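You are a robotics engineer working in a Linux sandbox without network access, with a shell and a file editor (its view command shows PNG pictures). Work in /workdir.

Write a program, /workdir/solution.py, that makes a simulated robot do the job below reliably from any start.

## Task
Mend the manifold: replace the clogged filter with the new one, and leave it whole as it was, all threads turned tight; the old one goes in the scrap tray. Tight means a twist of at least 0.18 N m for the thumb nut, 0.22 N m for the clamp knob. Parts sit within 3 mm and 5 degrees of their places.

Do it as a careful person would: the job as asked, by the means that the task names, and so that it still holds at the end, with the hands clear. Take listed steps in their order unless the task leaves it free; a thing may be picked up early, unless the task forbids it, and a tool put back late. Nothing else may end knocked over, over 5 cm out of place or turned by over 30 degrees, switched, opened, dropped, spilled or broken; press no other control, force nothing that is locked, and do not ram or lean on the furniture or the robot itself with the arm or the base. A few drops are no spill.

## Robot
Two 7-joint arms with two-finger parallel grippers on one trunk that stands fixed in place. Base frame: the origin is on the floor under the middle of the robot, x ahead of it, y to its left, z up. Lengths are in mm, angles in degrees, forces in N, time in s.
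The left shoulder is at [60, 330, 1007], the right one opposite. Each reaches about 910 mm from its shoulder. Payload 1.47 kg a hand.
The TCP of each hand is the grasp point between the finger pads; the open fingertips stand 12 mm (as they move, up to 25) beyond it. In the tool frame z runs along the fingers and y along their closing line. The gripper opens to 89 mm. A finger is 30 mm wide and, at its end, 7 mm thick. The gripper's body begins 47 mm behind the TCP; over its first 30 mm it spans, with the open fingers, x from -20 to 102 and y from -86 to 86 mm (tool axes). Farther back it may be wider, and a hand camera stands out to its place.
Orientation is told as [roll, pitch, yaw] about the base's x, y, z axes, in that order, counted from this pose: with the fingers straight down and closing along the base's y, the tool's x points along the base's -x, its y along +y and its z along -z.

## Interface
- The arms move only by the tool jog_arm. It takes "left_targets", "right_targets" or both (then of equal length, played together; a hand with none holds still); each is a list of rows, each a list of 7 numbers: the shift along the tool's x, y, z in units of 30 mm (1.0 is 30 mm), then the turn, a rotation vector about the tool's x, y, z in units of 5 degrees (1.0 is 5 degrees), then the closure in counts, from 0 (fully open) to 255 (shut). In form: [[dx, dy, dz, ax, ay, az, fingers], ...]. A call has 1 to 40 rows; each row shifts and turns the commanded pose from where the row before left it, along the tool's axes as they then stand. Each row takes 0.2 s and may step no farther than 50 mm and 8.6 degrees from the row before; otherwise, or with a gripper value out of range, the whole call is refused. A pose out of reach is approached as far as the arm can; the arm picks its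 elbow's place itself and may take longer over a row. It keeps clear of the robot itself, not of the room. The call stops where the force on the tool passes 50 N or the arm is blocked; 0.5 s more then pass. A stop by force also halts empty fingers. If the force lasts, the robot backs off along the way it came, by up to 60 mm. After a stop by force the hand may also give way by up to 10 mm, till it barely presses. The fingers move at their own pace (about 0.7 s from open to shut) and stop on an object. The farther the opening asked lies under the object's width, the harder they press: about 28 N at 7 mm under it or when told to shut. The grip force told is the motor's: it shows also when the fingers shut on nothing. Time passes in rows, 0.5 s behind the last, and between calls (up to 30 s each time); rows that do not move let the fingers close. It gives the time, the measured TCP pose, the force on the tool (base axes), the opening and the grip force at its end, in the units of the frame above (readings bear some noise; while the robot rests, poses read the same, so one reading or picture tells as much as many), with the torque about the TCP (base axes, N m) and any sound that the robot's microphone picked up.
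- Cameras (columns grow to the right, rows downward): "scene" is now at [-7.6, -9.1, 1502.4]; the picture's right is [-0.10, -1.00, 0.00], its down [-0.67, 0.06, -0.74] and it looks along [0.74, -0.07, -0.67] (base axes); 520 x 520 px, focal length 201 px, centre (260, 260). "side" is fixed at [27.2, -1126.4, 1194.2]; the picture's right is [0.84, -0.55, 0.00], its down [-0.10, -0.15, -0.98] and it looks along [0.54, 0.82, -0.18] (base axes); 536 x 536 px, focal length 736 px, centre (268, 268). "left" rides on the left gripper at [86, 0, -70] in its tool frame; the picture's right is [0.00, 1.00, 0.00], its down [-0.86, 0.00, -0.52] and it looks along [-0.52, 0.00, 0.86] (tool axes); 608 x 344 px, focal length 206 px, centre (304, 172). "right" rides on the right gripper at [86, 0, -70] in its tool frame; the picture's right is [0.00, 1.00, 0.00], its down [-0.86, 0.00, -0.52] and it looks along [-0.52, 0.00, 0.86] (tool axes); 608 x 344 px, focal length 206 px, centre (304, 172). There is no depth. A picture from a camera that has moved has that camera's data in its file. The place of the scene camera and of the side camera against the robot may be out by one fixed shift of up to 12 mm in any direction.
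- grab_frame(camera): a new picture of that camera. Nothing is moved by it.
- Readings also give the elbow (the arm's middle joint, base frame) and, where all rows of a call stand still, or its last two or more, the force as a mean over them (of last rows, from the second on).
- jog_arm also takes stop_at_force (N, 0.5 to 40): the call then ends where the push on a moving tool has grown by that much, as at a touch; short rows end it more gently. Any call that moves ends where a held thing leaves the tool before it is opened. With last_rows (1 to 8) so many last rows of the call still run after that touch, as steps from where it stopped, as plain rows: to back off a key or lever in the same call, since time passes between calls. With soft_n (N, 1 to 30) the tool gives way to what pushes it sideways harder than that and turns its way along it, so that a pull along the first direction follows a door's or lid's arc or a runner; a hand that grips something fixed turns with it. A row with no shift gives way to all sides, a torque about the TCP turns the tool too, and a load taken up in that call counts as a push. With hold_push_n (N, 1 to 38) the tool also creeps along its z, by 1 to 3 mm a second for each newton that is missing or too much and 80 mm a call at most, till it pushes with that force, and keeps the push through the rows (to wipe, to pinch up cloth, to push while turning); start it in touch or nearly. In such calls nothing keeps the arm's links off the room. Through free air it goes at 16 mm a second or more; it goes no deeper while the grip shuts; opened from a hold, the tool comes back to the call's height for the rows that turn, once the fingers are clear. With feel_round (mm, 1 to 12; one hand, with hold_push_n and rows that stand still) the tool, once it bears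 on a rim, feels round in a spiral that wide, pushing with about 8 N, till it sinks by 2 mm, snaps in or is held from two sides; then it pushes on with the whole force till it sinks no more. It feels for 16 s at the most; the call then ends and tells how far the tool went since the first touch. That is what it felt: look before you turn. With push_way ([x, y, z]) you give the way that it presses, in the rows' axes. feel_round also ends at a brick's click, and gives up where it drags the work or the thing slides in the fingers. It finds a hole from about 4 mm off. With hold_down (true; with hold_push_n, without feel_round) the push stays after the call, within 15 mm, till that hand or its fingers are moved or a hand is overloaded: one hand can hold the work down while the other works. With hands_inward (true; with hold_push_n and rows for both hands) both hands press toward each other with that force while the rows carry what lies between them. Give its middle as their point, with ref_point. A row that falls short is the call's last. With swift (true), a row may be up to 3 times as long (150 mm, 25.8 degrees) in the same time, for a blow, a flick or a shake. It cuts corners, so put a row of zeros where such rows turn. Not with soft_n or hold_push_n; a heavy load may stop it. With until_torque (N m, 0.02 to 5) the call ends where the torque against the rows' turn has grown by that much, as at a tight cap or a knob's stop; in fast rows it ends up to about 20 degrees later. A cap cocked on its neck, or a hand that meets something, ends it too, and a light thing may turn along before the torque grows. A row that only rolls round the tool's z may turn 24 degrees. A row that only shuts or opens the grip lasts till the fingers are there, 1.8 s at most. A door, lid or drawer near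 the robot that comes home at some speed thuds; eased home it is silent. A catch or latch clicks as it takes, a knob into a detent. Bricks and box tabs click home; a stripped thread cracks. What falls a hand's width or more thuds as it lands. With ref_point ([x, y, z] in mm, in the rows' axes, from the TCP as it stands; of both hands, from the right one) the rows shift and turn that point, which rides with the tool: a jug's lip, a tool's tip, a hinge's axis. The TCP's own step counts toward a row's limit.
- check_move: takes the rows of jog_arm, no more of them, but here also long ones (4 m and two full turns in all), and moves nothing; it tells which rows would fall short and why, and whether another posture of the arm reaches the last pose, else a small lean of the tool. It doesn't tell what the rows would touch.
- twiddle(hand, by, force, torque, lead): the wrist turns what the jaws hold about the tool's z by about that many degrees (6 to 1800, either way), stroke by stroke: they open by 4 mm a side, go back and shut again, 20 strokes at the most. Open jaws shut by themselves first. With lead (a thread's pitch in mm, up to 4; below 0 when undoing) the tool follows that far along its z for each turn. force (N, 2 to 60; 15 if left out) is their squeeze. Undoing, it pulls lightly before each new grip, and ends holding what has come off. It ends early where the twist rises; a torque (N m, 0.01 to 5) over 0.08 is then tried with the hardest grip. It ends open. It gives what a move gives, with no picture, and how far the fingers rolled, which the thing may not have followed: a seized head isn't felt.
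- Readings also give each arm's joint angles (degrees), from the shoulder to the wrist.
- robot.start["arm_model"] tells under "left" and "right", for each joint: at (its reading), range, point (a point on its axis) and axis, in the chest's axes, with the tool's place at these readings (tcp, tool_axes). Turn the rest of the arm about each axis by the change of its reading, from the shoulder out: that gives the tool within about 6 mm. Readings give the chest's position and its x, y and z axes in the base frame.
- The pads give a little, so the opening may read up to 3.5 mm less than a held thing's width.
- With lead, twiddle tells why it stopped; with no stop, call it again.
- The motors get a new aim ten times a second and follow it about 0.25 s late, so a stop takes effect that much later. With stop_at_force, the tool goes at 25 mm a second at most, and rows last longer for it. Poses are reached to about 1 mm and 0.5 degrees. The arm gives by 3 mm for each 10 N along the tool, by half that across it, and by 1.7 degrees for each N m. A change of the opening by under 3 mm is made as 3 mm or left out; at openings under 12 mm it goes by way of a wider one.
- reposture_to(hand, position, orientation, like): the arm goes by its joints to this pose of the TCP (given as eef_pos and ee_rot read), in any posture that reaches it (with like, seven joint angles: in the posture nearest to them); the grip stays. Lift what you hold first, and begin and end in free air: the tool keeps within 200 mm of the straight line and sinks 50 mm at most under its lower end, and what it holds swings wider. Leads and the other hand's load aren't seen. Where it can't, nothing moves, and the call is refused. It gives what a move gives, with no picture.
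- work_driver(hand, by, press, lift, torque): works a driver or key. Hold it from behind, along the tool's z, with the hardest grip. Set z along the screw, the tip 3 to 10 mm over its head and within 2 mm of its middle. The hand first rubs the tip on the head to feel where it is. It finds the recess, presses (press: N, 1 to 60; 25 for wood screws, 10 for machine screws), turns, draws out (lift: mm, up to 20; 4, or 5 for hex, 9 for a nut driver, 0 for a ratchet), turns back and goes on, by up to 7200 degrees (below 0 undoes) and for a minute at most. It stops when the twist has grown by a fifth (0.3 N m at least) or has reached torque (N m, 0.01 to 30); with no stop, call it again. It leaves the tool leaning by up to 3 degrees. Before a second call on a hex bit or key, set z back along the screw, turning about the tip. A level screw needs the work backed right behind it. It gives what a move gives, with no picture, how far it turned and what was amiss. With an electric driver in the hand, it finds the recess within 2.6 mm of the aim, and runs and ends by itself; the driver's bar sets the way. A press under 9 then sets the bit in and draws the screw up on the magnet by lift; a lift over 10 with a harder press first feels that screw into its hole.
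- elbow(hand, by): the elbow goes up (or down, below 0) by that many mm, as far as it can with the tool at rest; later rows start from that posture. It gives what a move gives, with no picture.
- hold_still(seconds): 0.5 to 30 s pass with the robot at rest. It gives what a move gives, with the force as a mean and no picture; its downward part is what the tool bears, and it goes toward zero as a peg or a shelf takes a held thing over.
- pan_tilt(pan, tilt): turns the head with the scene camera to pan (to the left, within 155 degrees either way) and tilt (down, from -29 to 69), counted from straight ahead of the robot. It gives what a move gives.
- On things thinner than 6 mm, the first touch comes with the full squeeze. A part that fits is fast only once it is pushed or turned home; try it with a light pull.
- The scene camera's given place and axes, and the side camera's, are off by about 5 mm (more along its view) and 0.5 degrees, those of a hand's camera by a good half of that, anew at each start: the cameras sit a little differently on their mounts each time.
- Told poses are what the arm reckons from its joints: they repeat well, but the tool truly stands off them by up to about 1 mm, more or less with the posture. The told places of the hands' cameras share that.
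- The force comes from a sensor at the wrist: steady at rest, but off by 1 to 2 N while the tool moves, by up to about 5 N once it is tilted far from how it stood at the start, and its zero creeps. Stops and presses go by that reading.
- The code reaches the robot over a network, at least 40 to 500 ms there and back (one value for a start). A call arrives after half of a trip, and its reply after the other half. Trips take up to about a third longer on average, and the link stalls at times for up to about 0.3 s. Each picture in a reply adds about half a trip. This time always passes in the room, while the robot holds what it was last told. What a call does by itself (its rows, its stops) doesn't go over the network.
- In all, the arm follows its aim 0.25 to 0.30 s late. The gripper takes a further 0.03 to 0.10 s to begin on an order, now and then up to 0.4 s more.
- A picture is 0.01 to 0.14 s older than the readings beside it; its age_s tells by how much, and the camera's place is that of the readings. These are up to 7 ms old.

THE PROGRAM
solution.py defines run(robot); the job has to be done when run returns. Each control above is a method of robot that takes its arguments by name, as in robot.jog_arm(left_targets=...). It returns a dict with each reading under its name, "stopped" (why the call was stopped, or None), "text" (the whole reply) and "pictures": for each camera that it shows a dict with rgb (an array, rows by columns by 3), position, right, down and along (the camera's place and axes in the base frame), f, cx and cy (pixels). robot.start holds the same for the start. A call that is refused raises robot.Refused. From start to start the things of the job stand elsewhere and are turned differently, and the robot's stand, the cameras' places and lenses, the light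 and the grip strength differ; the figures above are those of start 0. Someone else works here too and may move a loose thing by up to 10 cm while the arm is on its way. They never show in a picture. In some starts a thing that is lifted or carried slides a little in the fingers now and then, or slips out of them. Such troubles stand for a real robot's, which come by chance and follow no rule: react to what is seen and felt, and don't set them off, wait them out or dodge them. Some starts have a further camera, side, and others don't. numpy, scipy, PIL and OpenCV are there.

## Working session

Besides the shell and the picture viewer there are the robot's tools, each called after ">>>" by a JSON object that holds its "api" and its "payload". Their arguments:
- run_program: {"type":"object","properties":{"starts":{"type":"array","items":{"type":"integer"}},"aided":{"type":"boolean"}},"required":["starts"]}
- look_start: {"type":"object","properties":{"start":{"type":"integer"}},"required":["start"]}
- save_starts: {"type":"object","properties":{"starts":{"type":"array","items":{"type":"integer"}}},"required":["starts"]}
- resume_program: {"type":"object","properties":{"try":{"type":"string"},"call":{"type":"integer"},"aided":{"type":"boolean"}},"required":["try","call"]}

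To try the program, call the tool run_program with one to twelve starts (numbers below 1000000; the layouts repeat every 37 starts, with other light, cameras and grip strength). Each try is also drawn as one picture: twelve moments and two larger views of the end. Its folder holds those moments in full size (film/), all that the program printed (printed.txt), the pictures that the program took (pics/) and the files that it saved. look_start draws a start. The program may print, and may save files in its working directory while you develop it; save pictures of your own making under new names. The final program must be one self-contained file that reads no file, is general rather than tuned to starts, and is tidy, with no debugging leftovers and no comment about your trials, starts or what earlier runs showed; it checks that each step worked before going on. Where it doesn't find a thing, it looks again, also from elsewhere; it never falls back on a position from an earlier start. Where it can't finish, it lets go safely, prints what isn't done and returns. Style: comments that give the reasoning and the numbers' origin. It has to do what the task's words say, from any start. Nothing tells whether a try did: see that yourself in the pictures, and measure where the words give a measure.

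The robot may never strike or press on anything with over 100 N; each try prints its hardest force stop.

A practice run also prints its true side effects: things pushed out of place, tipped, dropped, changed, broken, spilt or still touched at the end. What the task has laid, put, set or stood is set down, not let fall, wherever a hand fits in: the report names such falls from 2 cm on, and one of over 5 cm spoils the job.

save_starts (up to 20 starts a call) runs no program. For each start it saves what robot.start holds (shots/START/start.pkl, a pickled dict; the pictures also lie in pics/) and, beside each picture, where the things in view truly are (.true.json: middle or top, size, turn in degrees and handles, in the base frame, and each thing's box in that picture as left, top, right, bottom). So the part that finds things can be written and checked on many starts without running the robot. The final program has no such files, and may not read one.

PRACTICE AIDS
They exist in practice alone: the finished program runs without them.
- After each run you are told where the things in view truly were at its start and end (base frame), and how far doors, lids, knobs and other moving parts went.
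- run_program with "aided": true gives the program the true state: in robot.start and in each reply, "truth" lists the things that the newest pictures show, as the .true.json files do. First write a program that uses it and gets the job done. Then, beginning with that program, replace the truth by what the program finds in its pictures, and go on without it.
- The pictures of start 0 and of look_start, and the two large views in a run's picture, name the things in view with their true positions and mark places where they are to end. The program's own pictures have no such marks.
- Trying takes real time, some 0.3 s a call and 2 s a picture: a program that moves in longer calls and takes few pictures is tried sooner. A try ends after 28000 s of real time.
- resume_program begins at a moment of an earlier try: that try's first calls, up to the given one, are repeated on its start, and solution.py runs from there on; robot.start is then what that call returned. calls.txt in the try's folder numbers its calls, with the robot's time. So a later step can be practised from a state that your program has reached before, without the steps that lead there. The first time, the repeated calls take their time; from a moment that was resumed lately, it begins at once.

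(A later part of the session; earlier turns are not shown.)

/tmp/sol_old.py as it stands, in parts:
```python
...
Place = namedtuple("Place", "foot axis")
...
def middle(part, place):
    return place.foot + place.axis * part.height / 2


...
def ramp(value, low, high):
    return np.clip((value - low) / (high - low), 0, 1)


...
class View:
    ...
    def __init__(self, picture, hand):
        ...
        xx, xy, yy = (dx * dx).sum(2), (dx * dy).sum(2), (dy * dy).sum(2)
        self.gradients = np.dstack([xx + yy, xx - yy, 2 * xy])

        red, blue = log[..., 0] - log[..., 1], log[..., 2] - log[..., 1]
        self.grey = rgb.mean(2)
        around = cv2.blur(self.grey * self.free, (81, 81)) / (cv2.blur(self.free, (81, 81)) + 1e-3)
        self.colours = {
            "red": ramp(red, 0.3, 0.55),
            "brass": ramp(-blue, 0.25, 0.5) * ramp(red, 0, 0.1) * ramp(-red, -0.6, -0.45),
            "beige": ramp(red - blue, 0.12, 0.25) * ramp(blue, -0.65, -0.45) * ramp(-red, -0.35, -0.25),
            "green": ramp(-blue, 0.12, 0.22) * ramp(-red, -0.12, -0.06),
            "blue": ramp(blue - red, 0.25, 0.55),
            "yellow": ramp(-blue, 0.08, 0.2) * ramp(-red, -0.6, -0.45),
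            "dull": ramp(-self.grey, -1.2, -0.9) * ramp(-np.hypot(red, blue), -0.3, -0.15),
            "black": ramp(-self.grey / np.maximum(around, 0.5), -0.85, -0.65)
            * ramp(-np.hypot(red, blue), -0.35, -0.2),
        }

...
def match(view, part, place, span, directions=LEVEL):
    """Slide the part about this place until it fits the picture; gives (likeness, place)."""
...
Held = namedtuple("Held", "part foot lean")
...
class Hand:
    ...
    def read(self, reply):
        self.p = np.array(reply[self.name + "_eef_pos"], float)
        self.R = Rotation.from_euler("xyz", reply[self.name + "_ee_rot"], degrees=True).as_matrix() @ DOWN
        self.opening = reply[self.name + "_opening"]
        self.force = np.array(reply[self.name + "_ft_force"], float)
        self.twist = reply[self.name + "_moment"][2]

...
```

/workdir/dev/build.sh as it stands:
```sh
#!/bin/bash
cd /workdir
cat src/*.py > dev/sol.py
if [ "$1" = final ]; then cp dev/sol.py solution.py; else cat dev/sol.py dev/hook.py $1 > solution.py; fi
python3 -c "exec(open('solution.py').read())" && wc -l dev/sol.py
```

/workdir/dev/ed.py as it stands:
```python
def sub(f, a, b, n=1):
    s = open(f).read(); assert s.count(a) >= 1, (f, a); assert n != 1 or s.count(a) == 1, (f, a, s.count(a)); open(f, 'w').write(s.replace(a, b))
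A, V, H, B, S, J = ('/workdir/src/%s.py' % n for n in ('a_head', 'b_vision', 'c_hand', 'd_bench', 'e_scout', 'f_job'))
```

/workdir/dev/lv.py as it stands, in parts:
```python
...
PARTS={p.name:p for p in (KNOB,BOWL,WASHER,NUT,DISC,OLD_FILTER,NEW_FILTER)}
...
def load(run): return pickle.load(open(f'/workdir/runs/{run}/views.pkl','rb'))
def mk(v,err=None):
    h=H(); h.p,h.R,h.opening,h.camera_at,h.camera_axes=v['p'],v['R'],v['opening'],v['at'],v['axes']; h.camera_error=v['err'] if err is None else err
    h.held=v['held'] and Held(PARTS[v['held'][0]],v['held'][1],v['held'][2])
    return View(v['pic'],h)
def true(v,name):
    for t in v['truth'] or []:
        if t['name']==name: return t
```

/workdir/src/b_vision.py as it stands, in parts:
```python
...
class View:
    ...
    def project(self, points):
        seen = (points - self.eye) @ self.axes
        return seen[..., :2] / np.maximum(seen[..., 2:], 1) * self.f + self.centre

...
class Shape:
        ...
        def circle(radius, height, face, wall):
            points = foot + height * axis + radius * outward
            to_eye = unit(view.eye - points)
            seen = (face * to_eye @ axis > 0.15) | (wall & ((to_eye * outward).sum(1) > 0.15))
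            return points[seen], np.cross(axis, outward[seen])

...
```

```bash
cd /workdir; cat src/f_job.py
```

```text
# ---------------------------------------------------------------------------------------
# The job

STROKE = 270            # one stroke of the wrist ...
ADVANCE = 0.75          # ... moves a part this far: the threads are right-handed, 1 mm a turn
# What proves a thread tight, as (so many readings, so far over the twist asked for). The wrist
# reads to 0.03 N m and the seat's friction takes up to 0.1, hence the first, wide margin. On
# the small nut the fingers slip at about 0.3 N m; then many lower readings have to do.
PROOFS = ((2, 0.14), (8, 0.07), (20, 0.0))
CARRY = 40              # parts travel just above the tray's rim, where a slip does little harm
# Rings of sideways offsets to try when a part catches on the post. The bores have 0.4 mm of
# play and the post's ends are chamfered, so rings 0.8 mm apart leave no gaps.
SEARCH = [[np.zeros(3)]] * 2 + [[0.8 * n * heading(angle) for angle in np.arange(0, 360, 60 / n)]
                                for n in (1, 2, 3)]


class Job(Scout):
    """Takes the parts and puts them."""

    def __init__(self, robot):
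        super().__init__(robot)
        self.missed = []                # grasps that have failed on the present part
        self.seen_when_taken = None

    # Which grips suit a purpose

    def suits_post(self, part, hand, lean):
        """Threads need an upright tool, and so do flat parts, which have no wall to lean on."""
        steepest = LEANS[-1] if part.height > 30 else 0
        return (hand is self.main and -1 < lean < steepest + 1 and hand.can_lift(
            part, self.bench.on_post(part.seat).foot, lean, ROD_TOP + 10 - part.seat))

    def suits_tray(self, part, hand, lean):
        return -1 < lean < LEANS[-1] + 1 and hand.can_lift(part, self.bench.tray, lean, 110)

    # Taking

    def best_grasp(self, part, suits, opening):
        """The best way to take a loose part, as (hand, bearing, lean)."""
        place, best, least = self.bench.loose[part], None, np.inf
        for hand, lean, bearing in product(self.hands, range(LEAST_LEAN, MOST_LEAN, 10), BEARINGS):
            grasp = hand.grasping(part, place, bearing, lean)
            axis = place.axis @ attitude(grasp.yaw, lean)
            # The fingers must close across the part's axis, to within 15 degrees.
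            if abs(axis[1]) > 0.26 or not (hand.reaches(grasp) and hand.reaches(raised(grasp, 50))):
                continue
            tilt, lean_to_put = way_to_put(part, upright_at(axis))
            # In order of weight: room for the fingers, getting the part upright, a grip that
            # need not be changed, one that has not failed yet, and an easy posture.
            cost = (3 * tilt + 120 * (not suits(part, hand, upright_at(axis)))
                    + 80 * sum(other is hand and sweep(grasp, pose) < 50 for other, pose in self.missed)
                    + (lean ** 2 + lean_to_put ** 2) / 60 + abs(bearing - 180) / 30
                    + apart(hand.shoulder, grasp.p) / 200)
            if cost < least:
                room = self.bench.working_room(hand, grasp, opening, part)
                cost += 25 * max(6 - room, 0) + max(15 - room, 0)
            if cost < least:
                best, least = (hand, bearing, lean), cost
        if best is None:
            raise Trouble(f"the {part.name} is out of reach")
        return best

    def measure(self, hand, part, bearing, lean):
        """The exact place of a part that stands on the bench, or None if it does not.

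        A picture tells precisely where a part is across the view, but less so along it. So
        take two from close by, a quarter turn apart, and trust each where it is good."""
        last = self.bench.loose[part]
        sideways = sorted(BEARINGS, key=lambda other: abs(abs(other - bearing) - 90))[:8]
        views, weights, weighted = [], np.zeros((2, 2)), np.zeros(2)
        for bearings, leans in ((sideways, LEANS), ([bearing], [lean])):
            view = self.view_of([hand], last.foot + part.height * UP, 36 + abs(lean) / 2, bearings, leans)
            if view:
                likeness, place = match(view, part, last, 8)
                if likeness < SEEN:
                    return None
                views.insert(0, view)
                across = unit(np.cross(UP, last.foot - view.eye))[:2]
                weight = np.outer(across, across) + 0.05 * np.eye(2)
                weights, weighted = weights + weight, weighted + weight @ place.foot[:2]
        if not views:
            return last
        # A knob that has tipped toward the camera looks much like one that stands.
        _, place = fit(views, part, middle(part, last), 8, last.foot[2])
        if stands(place):
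            place = Place(np.append(np.linalg.solve(weights, weighted), last.foot[2]), UP)
        self.bench.note(part, place)
        return place if stands(place) else None

    def pick(self, part, suits):
        """Take a loose part, with a grip that suits if there is one; gives the hand, or None."""
        bench, place, opening = self.bench, self.bench.loose[part], 2 * part.radius + 20
        hand, bearing, lean = self.best_grasp(part, suits, opening)
        grasp, stood = hand.grasping(part, place, bearing, lean), bench.is_stood(part)
        self.missed.append((hand, grasp))
        still_free = bench.watch(hand, grasp, opening, part)
        hand.open_to(opening)
        place = self.measure(hand, part, bearing, lean) if stood else place
        if place is None or not still_free():
            return None
        grasp = hand.grasping(part, place, bearing, lean)
        above = bench.clear_above(hand, hand.above(grasp, 8 + (part.bite if stood else 2 * part.radius)), 6)
        self.travel(hand, above)
        if hand.go(raised(grasp, 5), pace=3, touch=6):
            # A fallen part's height is known to 3 mm only, so feel for what it lies on.
            if not hand.go(raised(grasp, 0 if stood else -3), pace=0.8, touch=3):
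                hand.go(raised(hand.pose, fingertip(2 * part.radius) - fingertip(opening) + 0.5))
                place = place._replace(foot=place.foot + (hand.p[2] - grasp.p[2]) * UP)
            if hand.grip(part, place):
                self.missed.pop()
                return self.lift(hand)
        hand.open_to(opening)
        hand.go(above)
        return None

    def take_off(self, part, suits):
        """Take the top part off the post; gives the hand, or None."""
        hand, place = self.main, self.bench.place_of(part)
        leans = [lean for lean in LEANS if self.suits_post(part, hand, lean)]
        if not leans:
            raise Trouble("the manifold is out of reach")
        lean = min(leans, key=lambda lean: not suits(part, hand, lean))
        grasp = hand.grasping(part, place, 180 - STROKE / 2 * hand.side * (part in TIGHT), lean)
        above = hand.above(grasp, self.rise_over_post(part, lean))
        self.travel(hand, above)
        hand.open_to(2 * part.radius + 14)
        if (hand.go(raised(grasp, 2), pace=4, touch=6) and hand.go(grasp)
                and (self.unscrew(hand, part) if part in TIGHT else hand.grip(part, place))):
            return self.lift(hand)
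        hand.open_to(2 * part.radius + 14)
        hand.go(above)
        return None

    def rise_over_post(self, part, lean):
        """From the grasp of a part on the post to 8 mm above everything there."""
        return max(ROD_TOP - self.bench.stack[part] - part.height, 0) + part.bite + 8 + lean / 3

    def lift(self, hand):
        """Raise the part that has just been gripped off the bench, or off the post."""
        part, place = hand.held.part, hand.held_place()
        self.bench.forget(part)
        self.seen_when_taken = self.seen_in_hand(hand.look())
        threaded = apart(middle(part, place), self.bench.post) < part.radius + 5
        rise = self.bench.level + (ROD_TOP + 12 if threaded else CARRY) - lowest(part, place)
        if not hand.go(hand.above(hand.pose, max(rise, 15)), pace=5, touch=15):
            raise Mishap(f"the {part.name} is caught")
        self.check_grip(hand)
        return hand

    def seen_in_hand(self, view):
        """How far above its reckoned place the held part shows; not a number if it does not."""
        part, place = view.hand.held.part, view.hand.held_place()
        likeness, seen = match(view, part, place, 6 + 0.7 * part.bite, place.axis[None])
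        return (seen.foot - place.foot) @ place.axis if likeness > 0.3 else np.nan

    def check_grip(self, hand):
        """Look whether the part has slid down in the fingers, and allow for that."""
        view = self.look(hand)
        slide = self.seen_in_hand(view) - self.seen_when_taken
        if abs(slide) > 1.5:            # two pictures of an unmoved part agree to about 1 mm
            hand.held = hand.held._replace(foot=hand.held.foot + slide * attitude(0, hand.held.lean)[2])
        return view

    # Threads

    def comes_up(self, hand, unloaded):
        """Pull lightly at the held part; True if it follows, else the pull is let off again."""
        low = hand.pose._replace(p=np.append(hand.pose.p[:2], hand.p[2]))
        # The arm gives 3 mm to 10 N, so a part on its thread holds 4 mm back with about 10 N.
        hand.go(raised(low, 4), bound=True)
        if hand.p[2] - low.p[2] > 2 and unloaded - hand.force[2] < 3:
            return True
        hand.go(low, bound=True)
        return False

    def unscrew(self, hand, part):
        """Undo a thread stroke by stroke; True with the part free in the hand."""
        start, first = hand.pose, self.bench.stack[part]
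        for stroke in range(int(3 * THREAD / ADVANCE)):
            height = max(min(first + ADVANCE * stroke, landing(part) + 1), first)
            hand.go(raised(start, height - first))
            unloaded = hand.force[2]
            if not hand.grip(part, self.bench.on_post(height)):
                return False
            hand.roll(STROKE, ADVANCE)
            if height > landing(part) - 2 and self.comes_up(hand, unloaded):
                return True
            hand.open_to(2 * part.radius + 12)
            hand.roll(-STROKE)
        raise Trouble(f"the {part.name} does not come off its thread")

    def screw_tight(self, hand, part):
        """Run the held part down its thread and tighten it; False if the thread does not take."""
        first, unloaded, zero = hand.pose.yaw, hand.force[2], hand.twist
        twists, small_steps = [0], 0
        for stroke in range(int(2 * THREAD / ADVANCE)):
            sunk = min(ADVANCE * (stroke + 1), THREAD)
            # The first strokes press 1 mm (3 N) ahead so that the thread takes. The last go at
            # 40 degrees a second, and so overrun a stop by 10 degrees, or about 0.07 N m.
            sink, pace = ADVANCE + (stroke < 2), 23.9 if sunk < THREAD - 1 else 8
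            while (left := hand.pose.yaw - first + STROKE) > 1 and len(twists) < 200:
                if small_steps:
                    free = hand.roll(-min(left, 3 if twists[-1] < 0.2 else 1.5))
                else:
                    free = hand.roll(-left, -sink * left / STROKE, pace, until_torque=0.1)
                twists.append(hand.twist - zero)
                if any(sum(twist > TIGHT[part] + margin for twist in twists) >= count
                       for count, margin in PROOFS):
                    return True
                small_steps = 3 if not free or twists[-1] > 0.06 else max(small_steps - 1, 0)
            if stroke == 1 and self.comes_up(hand, unloaded):
                return False
            hand.open_to(2 * part.radius + 12)
            hand.roll(first - hand.pose.yaw)
            place = self.bench.on_post(landing(part) - sunk)
            hand.go(hand.grasping(part, place, 180, 0)._replace(yaw=first))
            unloaded, zero = hand.force[2], hand.twist
            if not hand.grip(part, place):
                raise Dropped(hand, part, place)
        raise Trouble(f"the {part.name} does not come tight")

    # Putting

    def carry(self, hand, goal):
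        """Carry the held part to the goal. It has to be high only next to the post, so on
        its way to or from there it passes a low point just clear of the manifold."""
        post = self.bench.post
        for near, far in ((hand.pose, goal), (goal, hand.pose)):
            if apart(near.p, post) < 40 and apart(far.p, post) > 140:
                spot = post + min(apart(far.p, post), 160) * unit((far.p - post) * [1, 1, 0])
                low = raised(hand.touching_down(spot, near.yaw, near.lean), CARRY)
                if hand.reaches(low):
                    self.travel(hand, self.bench.clear_above(hand, low, 10))
        self.travel(hand, goal)

    def pose_to_put(self, hand, spot, lean, yaw):
        """The pose, nearest to this yaw, in which the held part has room to come down on the
        spot; None if that is out of reach."""
        yaws = sorted((hand.yaw_for(spot, bearing) for bearing in BEARINGS), key=lambda other: abs(other - yaw))
        poses = (hand.touching_down(spot, other, lean) for other in yaws)
        return max((pose for pose in poses if hand.reaches(pose) and hand.reaches(raised(pose, 60))),
                   key=lambda pose: min(self.bench.working_room(hand, pose, hand.opening + 20, None), 15),
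                   default=None)

    def free_spot(self, hand, suits):
        """Where and in which pose to put the held part, so that a grip that suits can take it."""
        part = hand.held.part
        tilt, lean = way_to_put(part, hand.held.lean)
        # A part that takes another turn to stand is laid near the shoulder and in line with
        # it, where the wrist can lean farthest.
        pull = 3 if tilt else 0.5
        for spot in self.bench.free_spots(part, lambda spots: apart(spots, hand.p)
                                          + pull * apart(spots, hand.shoulder)):
            if hand.can_lift(part, spot, lean, 60) and any(
                    other.can_lift(part, spot, way, 120) and suits(part, other, way)
                    for other, way in product(self.hands, LEANS)):
                pose = self.pose_to_put(hand, spot, lean, hand.yaw_for(spot, 180) if tilt else hand.pose.yaw)
                if pose:
                    return spot, pose
        raise Trouble(f"there is no room to put the {part.name} down")

    def set_down(self, hand, spot):
        """Let the held part down on the spot; True if it touched within 7 mm of that level."""
        start, pose = hand.pose, hand.touching_down(spot, hand.pose.yaw, hand.pose.lean)
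        if (hand.go(raised(pose, 7), pace=5, touch=6)
                and not hand.go(raised(pose, -7), pace=0.8, touch=3)):
            self.leave(hand, hand.held.part, hand.held_place())
            return True
        hand.go(start, pace=10)
        self.check_grip(hand)
        return False

    def leave(self, hand, part, place):
        """Open the fingers and rise from a part that was last held at this place."""
        self.bench.presume(part, place)
        hand.let_go(part, part.bite + 25)

    def release(self, hand):
        """Let the held part straight down onto whatever is under it, and leave it there."""
        hand.take_stock()
        height = lowest(hand.held.part, hand.held_place()) - self.bench.level
        hand.go(raised(hand.pose, -height - 15), pace=2, touch=4, bound=True)
        self.leave(hand, hand.held.part, hand.held_place())

    def park(self, hand, suits):
        """Put the held part on the bench; True if it is then seen standing there."""
        part = hand.held.part
        for _ in range(4):
            spot, pose = self.free_spot(hand, suits)
            still_free = self.bench.watch(hand, pose, hand.opening + 20, None)
            self.carry(hand, self.bench.clear_above(hand, raised(pose, CARRY), 10))
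            self.check_grip(hand)
            if still_free() and self.bench.gap(spot[None]) > part.radius + 10 and self.set_down(hand, spot):
                return part in self.look(hand).shows
        raise Mishap(f"could not stand the {part.name} on the bench")

    def put_in_tray(self, hand):
        """Stand the held part in the tray, after looking whether that has been moved."""
        bench, part, height = self.bench, hand.held.part, CARRY + 3
        for _ in range(5):
            pose = self.pose_to_put(hand, bench.tray, hand.held.lean, hand.pose.yaw)
            if pose is None:
                return False
            self.carry(hand, hand.above(pose, height))
            xs, ys = (np.arange(-240, 240, 3.0) + c for c in bench.tray[:2])
            tray = find_tray([self.check_grip(hand)], xs, ys, bench.level)
            if tray is None:
                height += 60            # look again from higher up
                continue
            moved, bench.tray, height = apart(tray, bench.tray), tray, CARRY + 3
            # The tray leaves the fingers 25 mm to spare each way.
            if moved < 15 and self.set_down(hand, np.append(hand.held_place().foot[:2], tray[2])):
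                return self.find(self.look(hand), part) and bench.in_tray(part)
        return False

    def thread_on(self, hand, yaw):
        """Feel the held part down the post; True once it is seated, or screwed tight."""
        bench, part, height, starts = self.bench, hand.held.part, ROD_TOP + 3, 0
        for offsets in SEARCH:
            self.check_grip(hand)
            for offset in offsets:
                hand.go(hand.carrying(bench.on_post(height).foot + offset, yaw))
                hand.go(hand.carrying(bench.on_post(landing(part) - 6).foot + offset, yaw),
                        pace=1.0 if height - landing(part) < 60 else 1.5, touch=5, bound=True)
                height = hand.held_place().foot[2] - bench.level
                if height < landing(part) + 2:
                    if part not in TIGHT or self.screw_tight(hand, part):
                        return True
                    if (starts := starts + 1) == 3:
                        # Only one end of the nut takes the thread, so it must be upside down.
                        if is_ring(part):
                            hand.hold(part, turned_over(part, hand.held_place()))
                        return False
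                height += 2.5
                hand.go(raised(hand.pose, 2.5), bound=True)
        return False

    def put_on_post(self, hand):
        """Bring the held part onto the post; True if it is then seen on its seat."""
        bench, part = self.bench, hand.held.part
        yaw = hand.yaw_for(bench.post, 180 + STROKE / 2 * hand.side * (part in TIGHT))
        # A tall part can slide far in the fingers, so it passes higher over the post's tip.
        self.carry(hand, hand.above(hand.carrying(bench.on_post(ROD_TOP + 15).foot, yaw), 12 * is_tall(part)))
        if not self.thread_on(hand, yaw):
            self.lift(hand)
            return False
        bench.stack[part] = part.seat
        hand.let_go(part, self.rise_over_post(part, hand.pose.lean))
        likeness, place = match(self.look(hand), part, bench.place_of(part), 12, UP[None])
        if likeness < FAINT or place.foot[2] > bench.level + part.seat + 3:
            self.locate(part)
        return bench.stack.get(part) == part.seat

    # The whole

    def bring(self, part, suits, put):
        """Take a part from wherever it is and put it; without put, stand it on the bench.
        Taken askew, or with a grip that does not suit, it is stood up and taken anew."""
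        bench, lost, self.missed = self.bench, False, []
        for _ in range(12):
            try:
                if not lost and part in bench.loose:
                    lost = not self.sight(part)
                if lost:
                    self.locate(part, trusting=len(self.missed) < 2)
                    if put == self.put_in_tray and bench.in_tray(part):
                        return
                lost, exact = True, part in bench.stack or bench.is_stood(part)
                hand = self.take_off(part, suits) if part in bench.stack else self.pick(part, suits)
                if hand and put and exact and suits(part, hand, hand.held.lean) and put(hand):
                    return
                if hand and hand.held and self.park(hand, suits):
                    if not put:
                        return
                    lost = False
            except Dropped as dropped:
                print(f"Note: {dropped}.")
                self.leave(dropped.hand, part, dropped.place)
            except Mishap as mishap:
                print(f"Note: {mishap}.")
                lost = True
                for hand in self.hands:
                    if hand.held:
                        self.release(hand)
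        raise Trouble(f"could not handle the {part.name}")

    def steps(self):
        """The job's steps in their order, as (words, method, arguments)."""
        return [("find the things on the bench", self.survey, ()),
                *((f"take off the {part.name}", self.bring, (part, self.suits_post, None))
                  for part in COVERS),
                ("put the clogged filter in the scrap tray", self.bring,
                 (OLD_FILTER, self.suits_tray, self.put_in_tray)),
                *((f"fit the {part.name}", self.bring, (part, self.suits_post, self.put_on_post))
                  for part in (NEW_FILTER, *COVERS[::-1]))]

    def withdraw(self, hand):
        """Put down whatever the hand still holds, and draw it clear of the bench."""
        if self.bench:
            if hand.held:
                self.release(hand)
            self.send_home(hand)


def run(robot):
    job = Job(robot)
    steps = job.steps()
    try:
        while steps:
            _, method, arguments = steps[0]
            method(*arguments)
            steps.pop(0)
    except (Trouble, robot.Refused) as trouble:
        print(f"Stopped: {trouble}.")
        print("Not done: " + "; ".join(words for words, _, _ in steps) + ".")
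    for hand in job.hands:
        try:
            job.withdraw(hand)
        except (Trouble, robot.Refused) as trouble:
            print(f"The {hand.name} hand is not drawn back: {trouble}.")
```

```bash
cd /workdir; cp -r src src_v3; cat dev/ed.py; cat dev/hook.py; cat dev/t_like.py; cat dev/t_rematch.py; cat dev/t_survey.py; cat dev/t_notice.py; cat dev/t_fit.py; cat dev/t_exam.py
```

```text
def sub(f, a, b, n=1):
    s = open(f).read(); assert s.count(a) >= 1, (f, a); assert n != 1 or s.count(a) == 1, (f, a, s.count(a)); open(f, 'w').write(s.replace(a, b))
A, V, H, B, S, J = ('/workdir/src/%s.py' % n for n in ('a_head', 'b_vision', 'c_hand', 'd_bench', 'e_scout', 'f_job'))


# ======== development tracing ========
import pickle as _pk, traceback as _tb, time as _time
_T = {"t": 0.0, "truth": None, "stack": [], "n": 0, "known": {}}
_LOG, _VIEWS = [], []
def _fmt(x):
    if isinstance(x, Part): return x.name
    if isinstance(x, Hand): return x.name
    if isinstance(x, View): return f"view{x.index}"
    if isinstance(x, (float, np.floating)): return f"{x:.2f}"
    if isinstance(x, np.ndarray): return "[" + " ".join(f"{v:.2f}" for v in x.ravel()[:6]) + "]"
    if isinstance(x, (tuple, list)): return "(" + ",".join(_fmt(v) for v in x[:6]) + ")"
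    if callable(x): return "fn"
    return str(x)
def _log(s): _LOG.append(f"{_T['t']:7.1f} #{_T['n']:<4d}" + " " * len(_T["stack"]) + s)
class _Robot:
    def __init__(s, r): s.r = r; s.start = r.start; s.Refused = r.Refused
    def __getattr__(s, k):
        def call(**a):
            rep = getattr(s.r, k)(**a); _T["n"] += 1
            _T["t"] = rep.get("time_s", _T["t"])
            for _h in ("left", "right"): _T[_h] = rep.get(_h + "_finger_force"); _T[_h + "j"] = rep.get(_h + "_joint angles")
            if k == "grab_frame":
                _T["pic"] = rep["pictures"][a["camera"]]; _T["truth"] = rep.get("truth")
                for t in rep.get("truth") or []:
                    c = np.array(t.get("centre", t.get("top"))); o = _T["known"].get(t["name"])
                    if o is None or np.abs(o[0] - c).max() > 0.5 or o[1] != t.get("tilt"): _log(f"  TRUTH {t['name']} {c.tolist()} tilt {t.get('tilt')}")
                    _T["known"][t["name"]] = c, t.get("tilt")
            if rep.get("stopped") and "as much as was asked" not in rep["stopped"] and "amount asked" not in rep["stopped"]: _log(f"  STOP {rep.get('stopped')}")
            for ln in rep.get("text", "").split("\n"):
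                if any(w in ln.lower() for w in ("sound", "heard", "thud", "crack", "click", "microph")): _log("  SOUND " + ln[:200])
            return rep
        return call
def _wrap(owner, name, after=None):
    f = getattr(owner, name)
    def g(*a, **k):
        head = name + "(" + ",".join([_fmt(x) for x in a if not isinstance(x, Job)] + [f"{q}={_fmt(v)}" for q, v in k.items()]) + ")"
        if owner is not Hand: _log("> " + head)
        _T["stack"].append(name + ":" + "/".join(x.name for x in a if isinstance(x, Part)))
        try: r = f(*a, **k)
        except Exception as e:
            _T["stack"].pop(); _log(f"! {head} {type(e).__name__} {e}"); raise
        _T["stack"].pop()
        extra = after(*a) if after else ""
        if owner is Hand or r is not None or extra: _log(("< " + name if owner is not Hand else head) + f" = {_fmt(r)} {extra}")
        return r
    setattr(owner, name, g)
def _state(h, *a): return f"err {_fmt(h.p - h.pose.p)} z {h.p[2]:.1f} yaw {h.pose.yaw:.0f} F {_fmt(h.force)} M {h.twist:.3f} w {h.opening} g {_T.get(h.name)} J {[int(x) for x in _T.get(h.name + 'j') or []]}"
for _n in ("go", "roll", "grip"): _wrap(Hand, _n, _state)
for _n in [n for n in vars(Job) if not n.startswith("_") and n not in ("suits_post", "suits_tray", "rise_over_post", "pose_to_put", "steps", "seen_in_hand")]: _wrap(Job, _n)
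for _n in ("sight", "examine"): _wrap(Scout, _n)
_wrap(Scout, "locate", lambda j, p, *a: f"{'stack' if p in j.bench.stack else 'loose'} middle {_fmt(middle(p, j.bench.place_of(p)))} axis {_fmt(j.bench.place_of(p).axis)}")
_wrap(Scout, "calibrate", lambda j, h: f"post {_fmt(j.bench.post)} cam {_fmt(h.camera_error)}")
_wrap(Scout, "survey", lambda j: f"post {_fmt(j.bench.post)} tray {_fmt(j.bench.tray)} leaflet {_fmt(j.bench.leaflet)} edge {_fmt(j.bench.edge)}")
_fit = fit
def fit(views, part, centre, span, level):
    _T["quiet"] = True
    try: r = _fit(views, part, centre, span, level)
    finally: _T["quiet"] = False
    _log(f"  fit {_fmt(views)} {part.name} from {_fmt(centre)}: {r[0]:.2f} middle {_fmt(middle(part, r[1]))} axis {_fmt(r[1].axis)}")
    return r
_init = View.__init__
def _vinit(s, picture, hand):
    _init(s, picture, hand); s.index = len(_VIEWS)
    _VIEWS.append(dict(pic=picture, p=hand.p, R=hand.R, hand=hand.name, opening=hand.opening, at=hand.camera_at, axes=hand.camera_axes, err=hand.camera_error.copy(),
                       truth=_T["truth"], stack=list(_T["stack"]), held=hand.held and (hand.held.part.name, hand.held.foot, hand.held.lean), t=_T["t"], call=_T["n"], matches=[],
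                       post=None if _T["job"].bench is None else _T["job"].bench.post.copy()))
    _log(f"view{s.index} {hand.name}")
View.__init__ = _vinit
_match = match
def match(view, part, place, span, directions=LEVEL):
    r = _match(view, part, place, span, directions)
    if _T.get("quiet"): return r
    _VIEWS[view.index]["matches"].append((part.name, tuple(place), span, directions, r[0], tuple(r[1])))
    if (r[0] > 0.45 and (span != 8 or _T["stack"][-1].split(":")[0] not in ("check_grip", "park") or np.linalg.norm(r[1].foot - place.foot) > 6)) or len(directions) == 1 or _T["stack"][-1].startswith("measure"): _log(f"  match view{view.index} {part.name} {r[0]:.2f} at {_fmt(r[1].foot)} axis {_fmt(r[1].axis)} moved {_fmt(r[1].foot - place.foot)}")
    return r
_jinit = Job.__init__
def _ji(s, robot): _T["job"] = s; _jinit(s, robot)
Job.__init__ = _ji
_run = run
def run(robot):
    t0 = _time.process_time()
    try: _run(_Robot(robot))
    except Exception: print(_tb.format_exc()[-900:])
    finally:
        open("trace.txt", "w").write("\n".join(_LOG) + "\n"); _pk.dump(_VIEWS, open("views.pkl", "wb"))
        print(f"t {_T['t']} calls {_T['n']} views {len(_VIEWS)} cpu {_time.process_time() - t0:.0f}")
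import pickle,glob,collections,numpy as np,sys
exec(open('/workdir/dev/lv.py').read())
R=collections.defaultdict(list)
for f in sorted(sum((glob.glob(f'/workdir/runs/{a}_*/views.pkl') for a in sys.argv[1:]),[])):
    for i,v in enumerate(pickle.load(open(f,'rb'))):
        if not v['stack']: continue
        kind,name=v['stack'][-1].split(':')
        if kind not in('measure','sight'): continue
        ms=[m for m in v['matches'] if m[0]==name and m[2]==8]; t=true(v,name)
        if ms and t and t['tilt']<3 or ms and t and t['tilt']>177 and name!='clamp knob':
            m=ms[0]
            if np.linalg.norm(np.array(m[1][0])[:2]-t['centre'][:2])<8: R[(kind,name)].append((round(m[4],2),f[-21:-10],i))
for k,a in sorted(R.items()): print(k,len(a),np.percentile([x[0] for x in a],[5,50]),sorted(a)[:4])
exec(open('/workdir/dev/lv.py').read())
import glob,collections
name=sys.argv[1]; p=PARTS[name]; R=collections.defaultdict(list)
for f in sorted(glob.glob('/workdir/runs/05[0-3]*/views.pkl')):
    for i,v in enumerate(pickle.load(open(f,'rb'))):
        ms=[m for m in v['matches'] if m[0]==name and not v['stack'][-1].startswith(('calib','survey'))]
        if not ms: continue
        w=mk(v); t=true(v,name)
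        for m in ms:
            r=match(w,p,Place(*m[1]),m[2],m[3])
            ok=t is not None and np.linalg.norm(middle(p,r[1])-t['centre'])<6
            R[(v['stack'][-1].split(':')[0],ok)].append((m[4],r[0],f[-22:-10],i))
for k,a in sorted(R.items()):
    x=np.array([r[:2] for r in a]); q=[0,5,50] if k[1] else [50,95,100]
    print(k,len(a),'old',np.percentile(x[:,0],q),'new',np.percentile(x[:,1],q), (min if k[1] else max)(a,key=lambda r:r[1])[2:])
exec(open('/workdir/dev/lv.py').read())
import glob,os
old={}; exec(open('/tmp/sol_old.py').read(),old)
xs, ys = np.arange(350, 1000, 3.0), np.arange(-650, 650, 3.0)
out=[]
for f in sorted(glob.glob('/workdir/runs/05[0-8]*/views.pkl')):
    V=pickle.load(open(f,'rb'))
    if len(V)<5 or not V[0]['stack'] or not V[0]['stack'][0].startswith('survey'): continue
    post=V[-1]['post']; vs=[mk(v) for v in V[:2]]; row=[]
    for K in (old['KNOB'],KNOB):
        rs=[match(v,K,Place(np.append(s[:2],882.),UP),20) for v in vs for s in spots_of(v,K,xs,ys,907)]
        row+=[max([r[0] for r in rs if apart(r[1].foot,post)<15]+[0]),max([r[0] for r in rs if apart(r[1].foot,post)>=15]+[0])]
    out.append(row)
out=np.array(out); print(len(out)); print('true min',out[:,[0,2]].min(0),'false max',out[:,[1,3]].max(0),'least margin',(out[:,[0,2]]-out[:,[1,3]]).min(0))
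exec(open('/workdir/dev/lv.py').read())
import re,glob,os
nums=lambda s:[float(x) for x in re.findall(r'-?\d+\.\d+',s)]
rng=np.random.default_rng(0); hit=[];t0=time.time();nv=0
for d in sys.argv[1:]:
    V=load(d); L=open(f'runs/{d}/trace.txt').read().split('\n')
    a=np.array(nums(next(l for l in L if '< survey' in l).split('=')[1])); known={}
    for i,v in enumerate(V):
        for t in v['truth'] or []: known[t['name']]=t
        if not v['stack'] or v['stack'][0].startswith('survey'): continue
        b=Bench(a[:3],a[3:6].copy(),(a[6:9],a[9:12]),(a[12:15],a[15:18]))
        for n,p in PARTS.items():
            if v['held'] and v['held'][0]==n: b.forget(p); continue
            if n in known:
                c=np.array(known[n]['centre'],float); f=c-p.height/2*UP
                if apart(c,b.post)<5: b.forget(p); b.stack[p]=p.seat
                elif known[n]['tilt']<3 or (known[n]['tilt']>177 and is_reversible(p)): b.note(p,Place(np.append(f[:2],b.level if f[2]<742.5 else b.tray[2]),UP))
                else: b.forget(p)
        s=Scout.__new__(Scout); s.bench=b; view=mk(v); nv+=1
        for p in list(b.loose):
            if not b.is_stood(p): continue
            last=b.loose[p]; ok=s.find(view,p); off=apart(b.loose[p].foot,last.foot)
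            if ok and off>9: print(d,i,v['stack'][-1],'FALSE',p.name,last.foot,b.loose[p].foot,round(match(view,p,b.loose[p],1)[0],2))
            if ok and off<9:
                b.loose[p]=Place(last.foot+rng.uniform(40,100)*heading(rng.uniform(0,360)),UP)
                ok2=s.find(view,p); hit.append((p.name,ok2 and apart(b.loose[p].foot,last.foot)<9))
            b.loose[p]=last
for n in PARTS: print(n,sum(h for m,h in hit if m==n),'/',sum(m==n for m,h in hit),end='; ')
print(nv,time.time()-t0)
exec(open('/workdir/dev/lv.py').read())
import re
old={}; exec(open('/tmp/sol_old.py').read(),old)
for run in sys.argv[1:]:
    L=open(f'/workdir/runs/{run}/trace.txt').read().split('\n'); V=None; T={}; n=0
    for l in L:
        q=re.search(r'TRUTH ([a-z ]+) (\[.*\]) tilt (\w+)',l)
        if q: T[q[1]]=(np.array(eval(q[2])),q[3])
        m=re.search(r'fit \(view(\d+),view(\d+)\) ([a-z ]+) from \[(.*?)\]',l)
        if m and m[3] in T:
            c=np.array(m[4].split(),float); t,tilt=T[m[3]]; p=PARTS[m[3]]
            if np.linalg.norm(c-t)>40 or n>5: continue
            V=V or load(run)
            if not V[int(m[1])]['stack'][-1].startswith('examine') or apart(t,V[int(m[1])]['post'])<5: continue
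            vs=[mk(V[int(m[k])]) for k in (1,2)]; n+=1; out=''
            for f in (old['fit'],fit):
                t0=time.time(); r=f(vs,p,c,15+p.height/4,V[int(m[1])]['post'][2])
                out+=' | %.2f err %4.1f tilt %3.0f (%.1fs)'%(r[0],np.linalg.norm(middle(p,r[1])-t),np.degrees(np.arccos(np.clip(r[1].axis[2],-1,1))),time.time()-t0)
            print(run,m[1],p.name[:10],'tilt',tilt,out,flush=True)
exec(open('/workdir/dev/lv.py').read())
import re,glob
# every examine of the given runs: likeness against distance from the true place
rows=[]
for run in sys.argv[1:]:
    L=open(f'/workdir/runs/{run}/trace.txt').read().split('\n')
    post=np.array([float(x) for x in re.findall(r'-?\d+\.\d+',next(l for l in L if '< survey' in l).split('post')[1])[:3]])
    ev=[]
    for i,l in enumerate(L):
        m=re.search(r'#(\d+) +> examine\(([a-z ]+),',l)
        if m: name=m[2]
        m=re.search(r'#(\d+) +< examine = \(([\d.]+),\(\[(.*?)\],\[(.*?)\]',l)
        if m:
            foot=np.array(m[3].split(),float); ax=np.array(m[4].split(),float); p=PARTS[name]
            # truth: last before, or the next after if that comes before the next grip
            t=None
            for k in range(i,-1,-1):
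                q=re.search(r'TRUTH '+name+r' (\[.*\])',L[k])
                if q: t=np.array(eval(q[1])); break
            mid=foot+ax*p.height/2
            rows.append((run,int(m[1]),name,float(m[2]),np.linalg.norm(mid-t) if t is not None else -1,apart(mid,post),lowest(p,Place(foot,ax))-post[2],ax[2]))
ok=[r for r in rows if 0<=r[4]<8]; bad=[r for r in rows if not 0<=r[4]<8]
print('true',len(ok),np.percentile([r[3] for r in ok],[0,5,10,25,50,75]))
for r in sorted(ok,key=lambda r:r[3])[:12]: print('  T %s #%d %s %.2f err %.0f post %.0f low %.0f az %.2f'%r)
print('false',len(bad))
seen=set()
for r in sorted(bad,key=lambda r:-r[3]):
    k=(r[0],r[2],round(r[5]/10),round(r[6]/10))
    if r[3]>0.5 and k not in seen: seen.add(k); print('  F %s #%d %s %.2f err %.0f post %.0f low %.0f az %.2f'%r)
```

```bash
cd /workdir; ls runs | tail -50; df -h /workdir | tail -1; cat dev/lv.py; cat dev/mkresume.py
```

```text
046_start30
047_start30
048_start30
049_start30
050_start30
051_start30
052_start30
053_start37
053_start38
053_start39
053_start40
053_start41
053_start42
053_start43
053_start44
053_start45
053_start46
053_start47
053_start48
057_start42
057_start54
057_start69
058_start42
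058_start49
058_start50
058_start51
058_start52
058_start53
058_start54
058_start55
058_start56
058_start57
058_start58
058_start59
059_start58
060_start51
061_start56
062_start58
063_start60
063_start61
063_start62
063_start63
063_start64
063_start65
063_start66
063_start67
063_start68
063_start70
063_start71
063_start72
/dev/vda        252G  7.6G   74G  10% /
import numpy as np, cv2, pickle, time, sys
exec(open('/workdir/dev/sol.py').read())
np.set_printoptions(precision=2,suppress=True,linewidth=170)
PARTS={p.name:p for p in (KNOB,BOWL,WASHER,NUT,DISC,OLD_FILTER,NEW_FILTER)}
class H: load=Hand.load
def load(run): return pickle.load(open(f'/workdir/runs/{run}/views.pkl','rb'))
def mk(v,err=None):
    h=H(); h.p,h.R,h.opening,h.camera_at,h.camera_axes=v['p'],v['R'],v['opening'],v['at'],v['axes']; h.camera_error=v['err'] if err is None else err
    h.held=v['held'] and Held(PARTS[v['held'][0]],v['held'][1],v['held'][2])
    return View(v['pic'],h)
def true(v,name):
    for t in v['truth'] or []:
        if t['name']==name: return t
"""mkresume.py run step_index [extra.py] -> solution.py that goes on from the start of that bring step; prints the call"""
import sys,re,subprocess
run,k=sys.argv[1],int(sys.argv[2])
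L=open(f'/workdir/runs/{run}/trace.txt').read().split('\n')
nums=lambda s:[float(x) for x in re.findall(r'-?\d+\.\d+',s)]
cams=[nums(l.split('cam')[1]) for l in L if '< calibrate' in l]
sv=nums(next(l for l in L if '< survey' in l).split('=')[1])
hands=[re.search(r'calibrate\((\w+)',l)[1] for l in L if '> calibrate' in l]
br=[i for i,l in enumerate(L) if '> bring' in l]; i=br[k-1]
import os
if os.environ.get('AT'): i=max(j for j,l in enumerate(L) if l and int(re.search(r'#(\d+)',l)[1])<=int(os.environ['AT']))+1
call=int(os.environ.get('AT') or re.search(r'#(\d+)',L[i])[1]); T={}
for l in L[:i]:
    m=re.search(r'TRUTH ([a-z ]+) (\[.*\])',l)
    if m: T[m[1]]=eval(m[2])
extra=f'''
_steps = Job.steps
def _resume_init(s, robot):
    _T["job"] = s; _T["n"] = {call}
    st = dict(robot.start); st.setdefault("chest position", [0.1, 0.1, 1006.8])
    pics = {{}}
    for c in ("left", "right"):
        r = robot.r.grab_frame(camera=c); pics[c] = r["pictures"][c]
        for q, v in r.items(): st.setdefault(q, v)
    st["pictures"] = pics; robot.start = st
    _jinit(s, robot)
    a = np.array({sv}); s.bench = b = Bench(a[:3], a[3:6], (a[6:9], a[9:12]), (a[12:15], a[15:18]))
    for n, e in zip({hands}, {cams}):
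        h = next(h for h in s.hands if h.name == n); h.camera_error = np.array(e); h.take_stock()
        h.closure = float(np.clip((89.8 - h.opening) / 0.3545, 0, 255))
    s.main = next(h for h in s.hands if h.name == {hands[0]!r})
    T = {T}
    for p in (*COVERS, OLD_FILTER, NEW_FILTER):
        if p.name in T:
            c = np.array(T[p.name]); f = c - p.height / 2 * UP
            if apart(c, b.post) < 5: b.forget(p); b.stack[p] = p.seat
            else: b.note(p, Place(np.append(f[:2], b.level if f[2] < 742.5 else b.tray[2]), UP))
Job.__init__ = _resume_init
Job.steps = lambda s: _steps(s)[{k}:]
'''
if len(sys.argv)>3: extra+=open(sys.argv[3]).read()
open('/tmp/extra.py','w').write(extra); subprocess.run(['/workdir/dev/build.sh','/tmp/extra.py']); print('call',call,L[i])
```

```bash
cd /workdir; cat src_v3/*.py > /tmp/sol_old.py
cat > /tmp/e1.py <<'EOF'
exec(open('/workdir/dev/ed.py').read())
sub(V, '''"brass": ramp(-blue, 0.25, 0.5) * ramp(red, 0, 0.1) * ramp(-red, -0.6, -0.45),''',
       '''"brass": ramp(-blue, 0.18, 0.33) * ramp(red, -0.03, 0.04) * ramp(-red, -0.6, -0.45),''')
sub(V, '''"beige": ramp(red - blue, 0.12, 0.25)''', '''"beige": ramp(red - blue, 0.07, 0.15)''')
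EOF
python3 /tmp/e1.py; dev/build.sh
cat > dev/t_rematch.py <<'EOF'
exec(open('/workdir/dev/lv.py').read())
import glob,collections
names=sys.argv[1].split(','); R=collections.defaultdict(list)
old={}; exec(open('/tmp/sol_old.py').read(),old)
def mko(v):
    h=H(); h.p,h.R,h.opening,h.camera_at,h.camera_axes=v['p'],v['R'],v['opening'],v['at'],v['axes']; h.camera_error=v['err']
    h.held=v['held'] and Held(PARTS[v['held'][0]],v['held'][1],v['held'][2])
    return old['View'](v['pic'],h)
for f in sorted(sum((glob.glob(f'/workdir/runs/{a}*/views.pkl') for a in sys.argv[2:]),[])):
    for i,v in enumerate(pickle.load(open(f,'rb'))):
        ms=[m for m in v['matches'] if m[0] in names and not v['stack'][-1].startswith(('calib',))]
        if not ms: continue
        w=mk(v)
        for m in ms:
            p=PARTS[m[0]]; t=true(v,m[0])
            r=match(w,p,Place(*m[1]),m[2],m[3])
            ok=t is not None and np.linalg.norm(middle(p,r[1])-t['centre'])<6
            kind=v['stack'][-1].split(':')[0]
            own=m[0] in v['stack'][-1]
            kind=kind if own and kind in('measure','sight','put_on_post','examine','lift','park') or kind=='survey' else 'other'
            R[(m[0],kind,ok)].append((m[4],r[0],f[-21:-10],i))
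for k,a in sorted(R.items()):
    x=np.array([r[:2] for r in a]); q=[0,5,50] if k[2] else [50,95,100]
    print(k,len(a),'old',np.percentile(x[:,0],q),'new',np.percentile(x[:,1],q), (min if k[2] else max)(a,key=lambda r:r[1])[2:])
EOF
time python3 dev/t_rematch.py "thumb nut,clogged filter" 053 063
```

```text
1584 dev/sol.py
('clogged filter', 'examine', np.False_) 102 old [0.19 0.43 0.47] new [0.28 0.49 0.67] ('063_start68', 203)
('clogged filter', 'examine', np.True_) 2 old [0.76 0.76 0.76] new [0.89 0.89 0.89] ('063_start71', 65)
('clogged filter', 'measure', np.False_) 4 old [0.15 0.22 0.23] new [0.23 0.28 0.28] ('063_start71', 64)
('clogged filter', 'measure', np.True_) 67 old [0.47 0.62 0.85] new [0.85 0.86 0.88] ('063_start64', 47)
('clogged filter', 'other', np.False_) 24 old [0.21 0.41 0.49] new [0.28 0.49 0.55] ('063_start70', 124)
('clogged filter', 'other', np.True_) 151 old [0.52 0.7  0.83] new [0.56 0.72 0.85] ('063_start64', 35)
('clogged filter', 'sight', np.True_) 16 old [0.57 0.59 0.65] new [0.94 0.94 0.96] ('063_start64', 45)
('thumb nut', 'examine', np.False_) 77 old [0.   0.09 0.41] new [0.   0.18 0.45] ('063_start70', 73)
('thumb nut', 'examine', np.True_) 25 old [0.4  0.48 0.87] new [0.4  0.51 0.9 ] ('063_start68', 243)
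('thumb nut', 'measure', np.True_) 92 old [0.62 0.67 0.93] new [0.77 0.81 0.95] ('063_start60', 49)
('thumb nut', 'other', False) 225 old [0.   0.25 0.67] new [0.   0.27 0.7 ] ('053_start41', 35)
('thumb nut', 'other', np.True_) 580 old [0.   0.3  0.83] new [0.   0.34 0.89] ('063_start68', 199)
('thumb nut', 'sight', np.True_) 17 old [0.89 0.9  0.95] new [0.97 0.97 0.98] ('063_start60', 98)
real	0m49.747s
user	0m48.794s
sys	0m1.054s
```

```bash
cd /workdir; cat dev/crop.py; cat > /tmp/q.py <<'EOF'
exec(open('/workdir/dev/lv.py').read())
for run,i,name in (('063_start68',203,'clogged filter'),('053_start41',35,'thumb nut'),('063_start70',124,'clogged filter')):
    v=load(run)[i]; print(run,i,v['stack'],true(v,name), v['post'])
    w=mk(v)
    for m in v['matches']:
        if m[0]==name:
            r=match(w,PARTS[name],Place(*m[1]),m[2],m[3]); print('  ',round(m[4],2),round(r[0],2),middle(PARTS[name],r[1]),m[2],len(m[3]))
    print([ (t['name'],t.get('centre')) for t in v['truth']])
EOF
python3 /tmp/q.py
```

```text
exec(open('/workdir/dev/lv.py').read())
# crop.py run part idx...
V=load(sys.argv[1]); name=sys.argv[2]; tiles=[]
for i in map(int,sys.argv[3:]):
    v=V[i]; w=mk(v)
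    t=next((true(u,name) for u in V[i::-1] if true(u,name)),None)
    u,vv=w.project(np.array(t['centre'])).astype(int); u=np.clip(u,0,608); vv=np.clip(vv,0,344)
    im=cv2.copyMakeBorder(v['pic']['rgb'],80,80,80,80,cv2.BORDER_CONSTANT)
    im=cv2.resize(im[vv+80-70:vv+80+70,u+80-70:u+80+70],(350,350),interpolation=cv2.INTER_CUBIC)
    im=np.clip(im*(140/max(np.median(im),30)),0,255).astype(np.uint8)
    cv2.putText(im,str(i),(5,20),0,0.7,(255,255,0),2); tiles.append(im)
while len(tiles)%4: tiles.append(0*tiles[0])
cv2.imwrite('/workdir/dev/m.png',np.vstack([np.hstack(tiles[i:i+4]) for i in range(0,len(tiles),4)])[...,::-1])
063_start68 203 ['bring:clogged filter', 'locate:clogged filter', 'examine:clogged filter'] {'name': 'clogged filter', 'centre': [728.0, 189.0, 754.0], 'size': [28.0, 28.0, 60.0], 'yaw': 117.0, 'tilt': 90, 'foot_top_z': [740.0, 768.0]} [640.09 -50.2  739.73]
   0.24 0.44 [634.11   5.11 769.73] 8 2
   0.3 0.34 [541.45  16.91 769.73] 26 2
   0.37 0.43 [715.49 144.4  769.73] 26 2
   0.24 0.36 [603.36 108.99 769.73] 26 2
   0.4 0.67 [676.86   5.88 769.73] 26 2
   0.27 0.32 [ 478.08 -125.97  769.73] 26 2
   0.19 0.32 [541.65  99.29 769.73] 26 2
   0.13 0.15 [640.09 -50.2  817.09] 56.5 1
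[('bowl seal', [640.0, -50.0, 782.0]), ('filter core', [640.0, -50.0, 818.0]), ('new filter', [683.0, -320.0, 770.0]), ('end disc', [590.0, -270.0, 743.0]), ('filter bowl', [580.0, 121.0, 787.0]), ('fiber washer', [741.0, -171.0, 742.0]), ('thumb nut', [660.0, -200.0, 745.0]), ('clamp knob', [581.0, -190.0, 752.0]), ('clogged filter', [728.0, 189.0, 754.0]), ('scrap', None), ('scrap tray', [616.0, 263.0, 755.0]), ('leaflet', [991.0, 28.0, 873.0])]
053_start41 35 ['bring:new filter', 'sight:new filter'] {'name': 'thumb nut', 'centre': [601.0, 120.0, 745.0], 'size': [26.0, 26.0, 11.0], 'yaw': 174.0, 'tilt': 0, 'foot_top_z': [740.0, 751.0]} [639.98 -98.71 740.03]
   0.67 0.7 [602.44 126.43 745.53] 8 2
[('bowl seal', [640.0, -100.0, 782.0]), ('filter core', [640.0, -100.0, 818.0]), ('new filter', [671.0, -242.0, 770.0]), ('end disc', [589.0, -480.0, 743.0]), ('filter bowl', [710.0, -390.0, 787.0]), ('fiber washer', [589.0, -300.0, 742.0]), ('thumb nut', [601.0, 120.0, 745.0]), ('clamp knob', [581.0, 41.0, 752.0]), ('scrap', None), ('leaflet', [928.0, -62.0, 873.0]), ('scrap tray', [690.0, 248.0, 755.0])]
063_start70 124 ['bring:clogged filter', 'locate:clogged filter'] {'name': 'clogged filter', 'centre': [603.0, 1.0, 754.0], 'size': [28.0, 28.0, 60.0], 'yaw': -90.0, 'tilt': 90, 'foot_top_z': [737.0, 771.0]} [639.32 -99.77 739.21]
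   0.0 0.02 [659.8   59.48 769.21] 8 2
   0.23 0.25 [554.02 200.18 769.21] 26 2
   0.49 0.55 [630.83   3.99 769.21] 26 2
   0.28 0.33 [652.45 -38.06 769.21] 26 2
   0.18 0.26 [517.75 127.85 769.21] 26 2
   0.17 0.26 [516.36  88.38 769.21] 26 2
   0.19 0.31 [516.43 -12.9  769.21] 26 2
   0.15 0.21 [639.32 -99.77 818.73] 56.5 1
[('bowl seal', [640.0, -99.0, 782.0]), ('filter core', [640.0, -100.0, 818.0]), ('new filter', [538.0, -199.0, 770.0]), ('end disc', [730.0, -320.0, 743.0]), ('filter bowl', [591.0, -400.0, 787.0]), ('fiber washer', [578.0, 43.0, 742.0]), ('thumb nut', [705.0, -242.0, 745.0]), ('clamp knob', [630.0, -250.0, 752.0]), ('clogged filter', [603.0, 1.0, 754.0]), ('scrap', None), ('scrap tray', [680.0, 163.0, 755.0]), ('leaflet', [1016.0, 6.0, 873.0])]
```

```bash
cd /workdir; cat > /tmp/q.py <<'EOF'
exec(open('/workdir/dev/lv.py').read())
v=load('063_start68')[203]; w=mk(v)
im=v['pic']['rgb'].copy(); c=w.project(np.array([676.86,5.88,769.7])).astype(int)
a=cv2.resize(im,None,fx=2,fy=2,interpolation=cv2.INTER_CUBIC); cv2.circle(a,tuple(int(x) for x in 2*c),30,(255,255,0),1)
b=cv2.resize((w.colours['beige']*255).astype(np.uint8),None,fx=2,fy=2)
cv2.imwrite('/workdir/dev/m.png',np.vstack([a[...,::-1],np.dstack([b]*3)]))
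EOF
python3 /tmp/q.py
```

```text
(no output)
```

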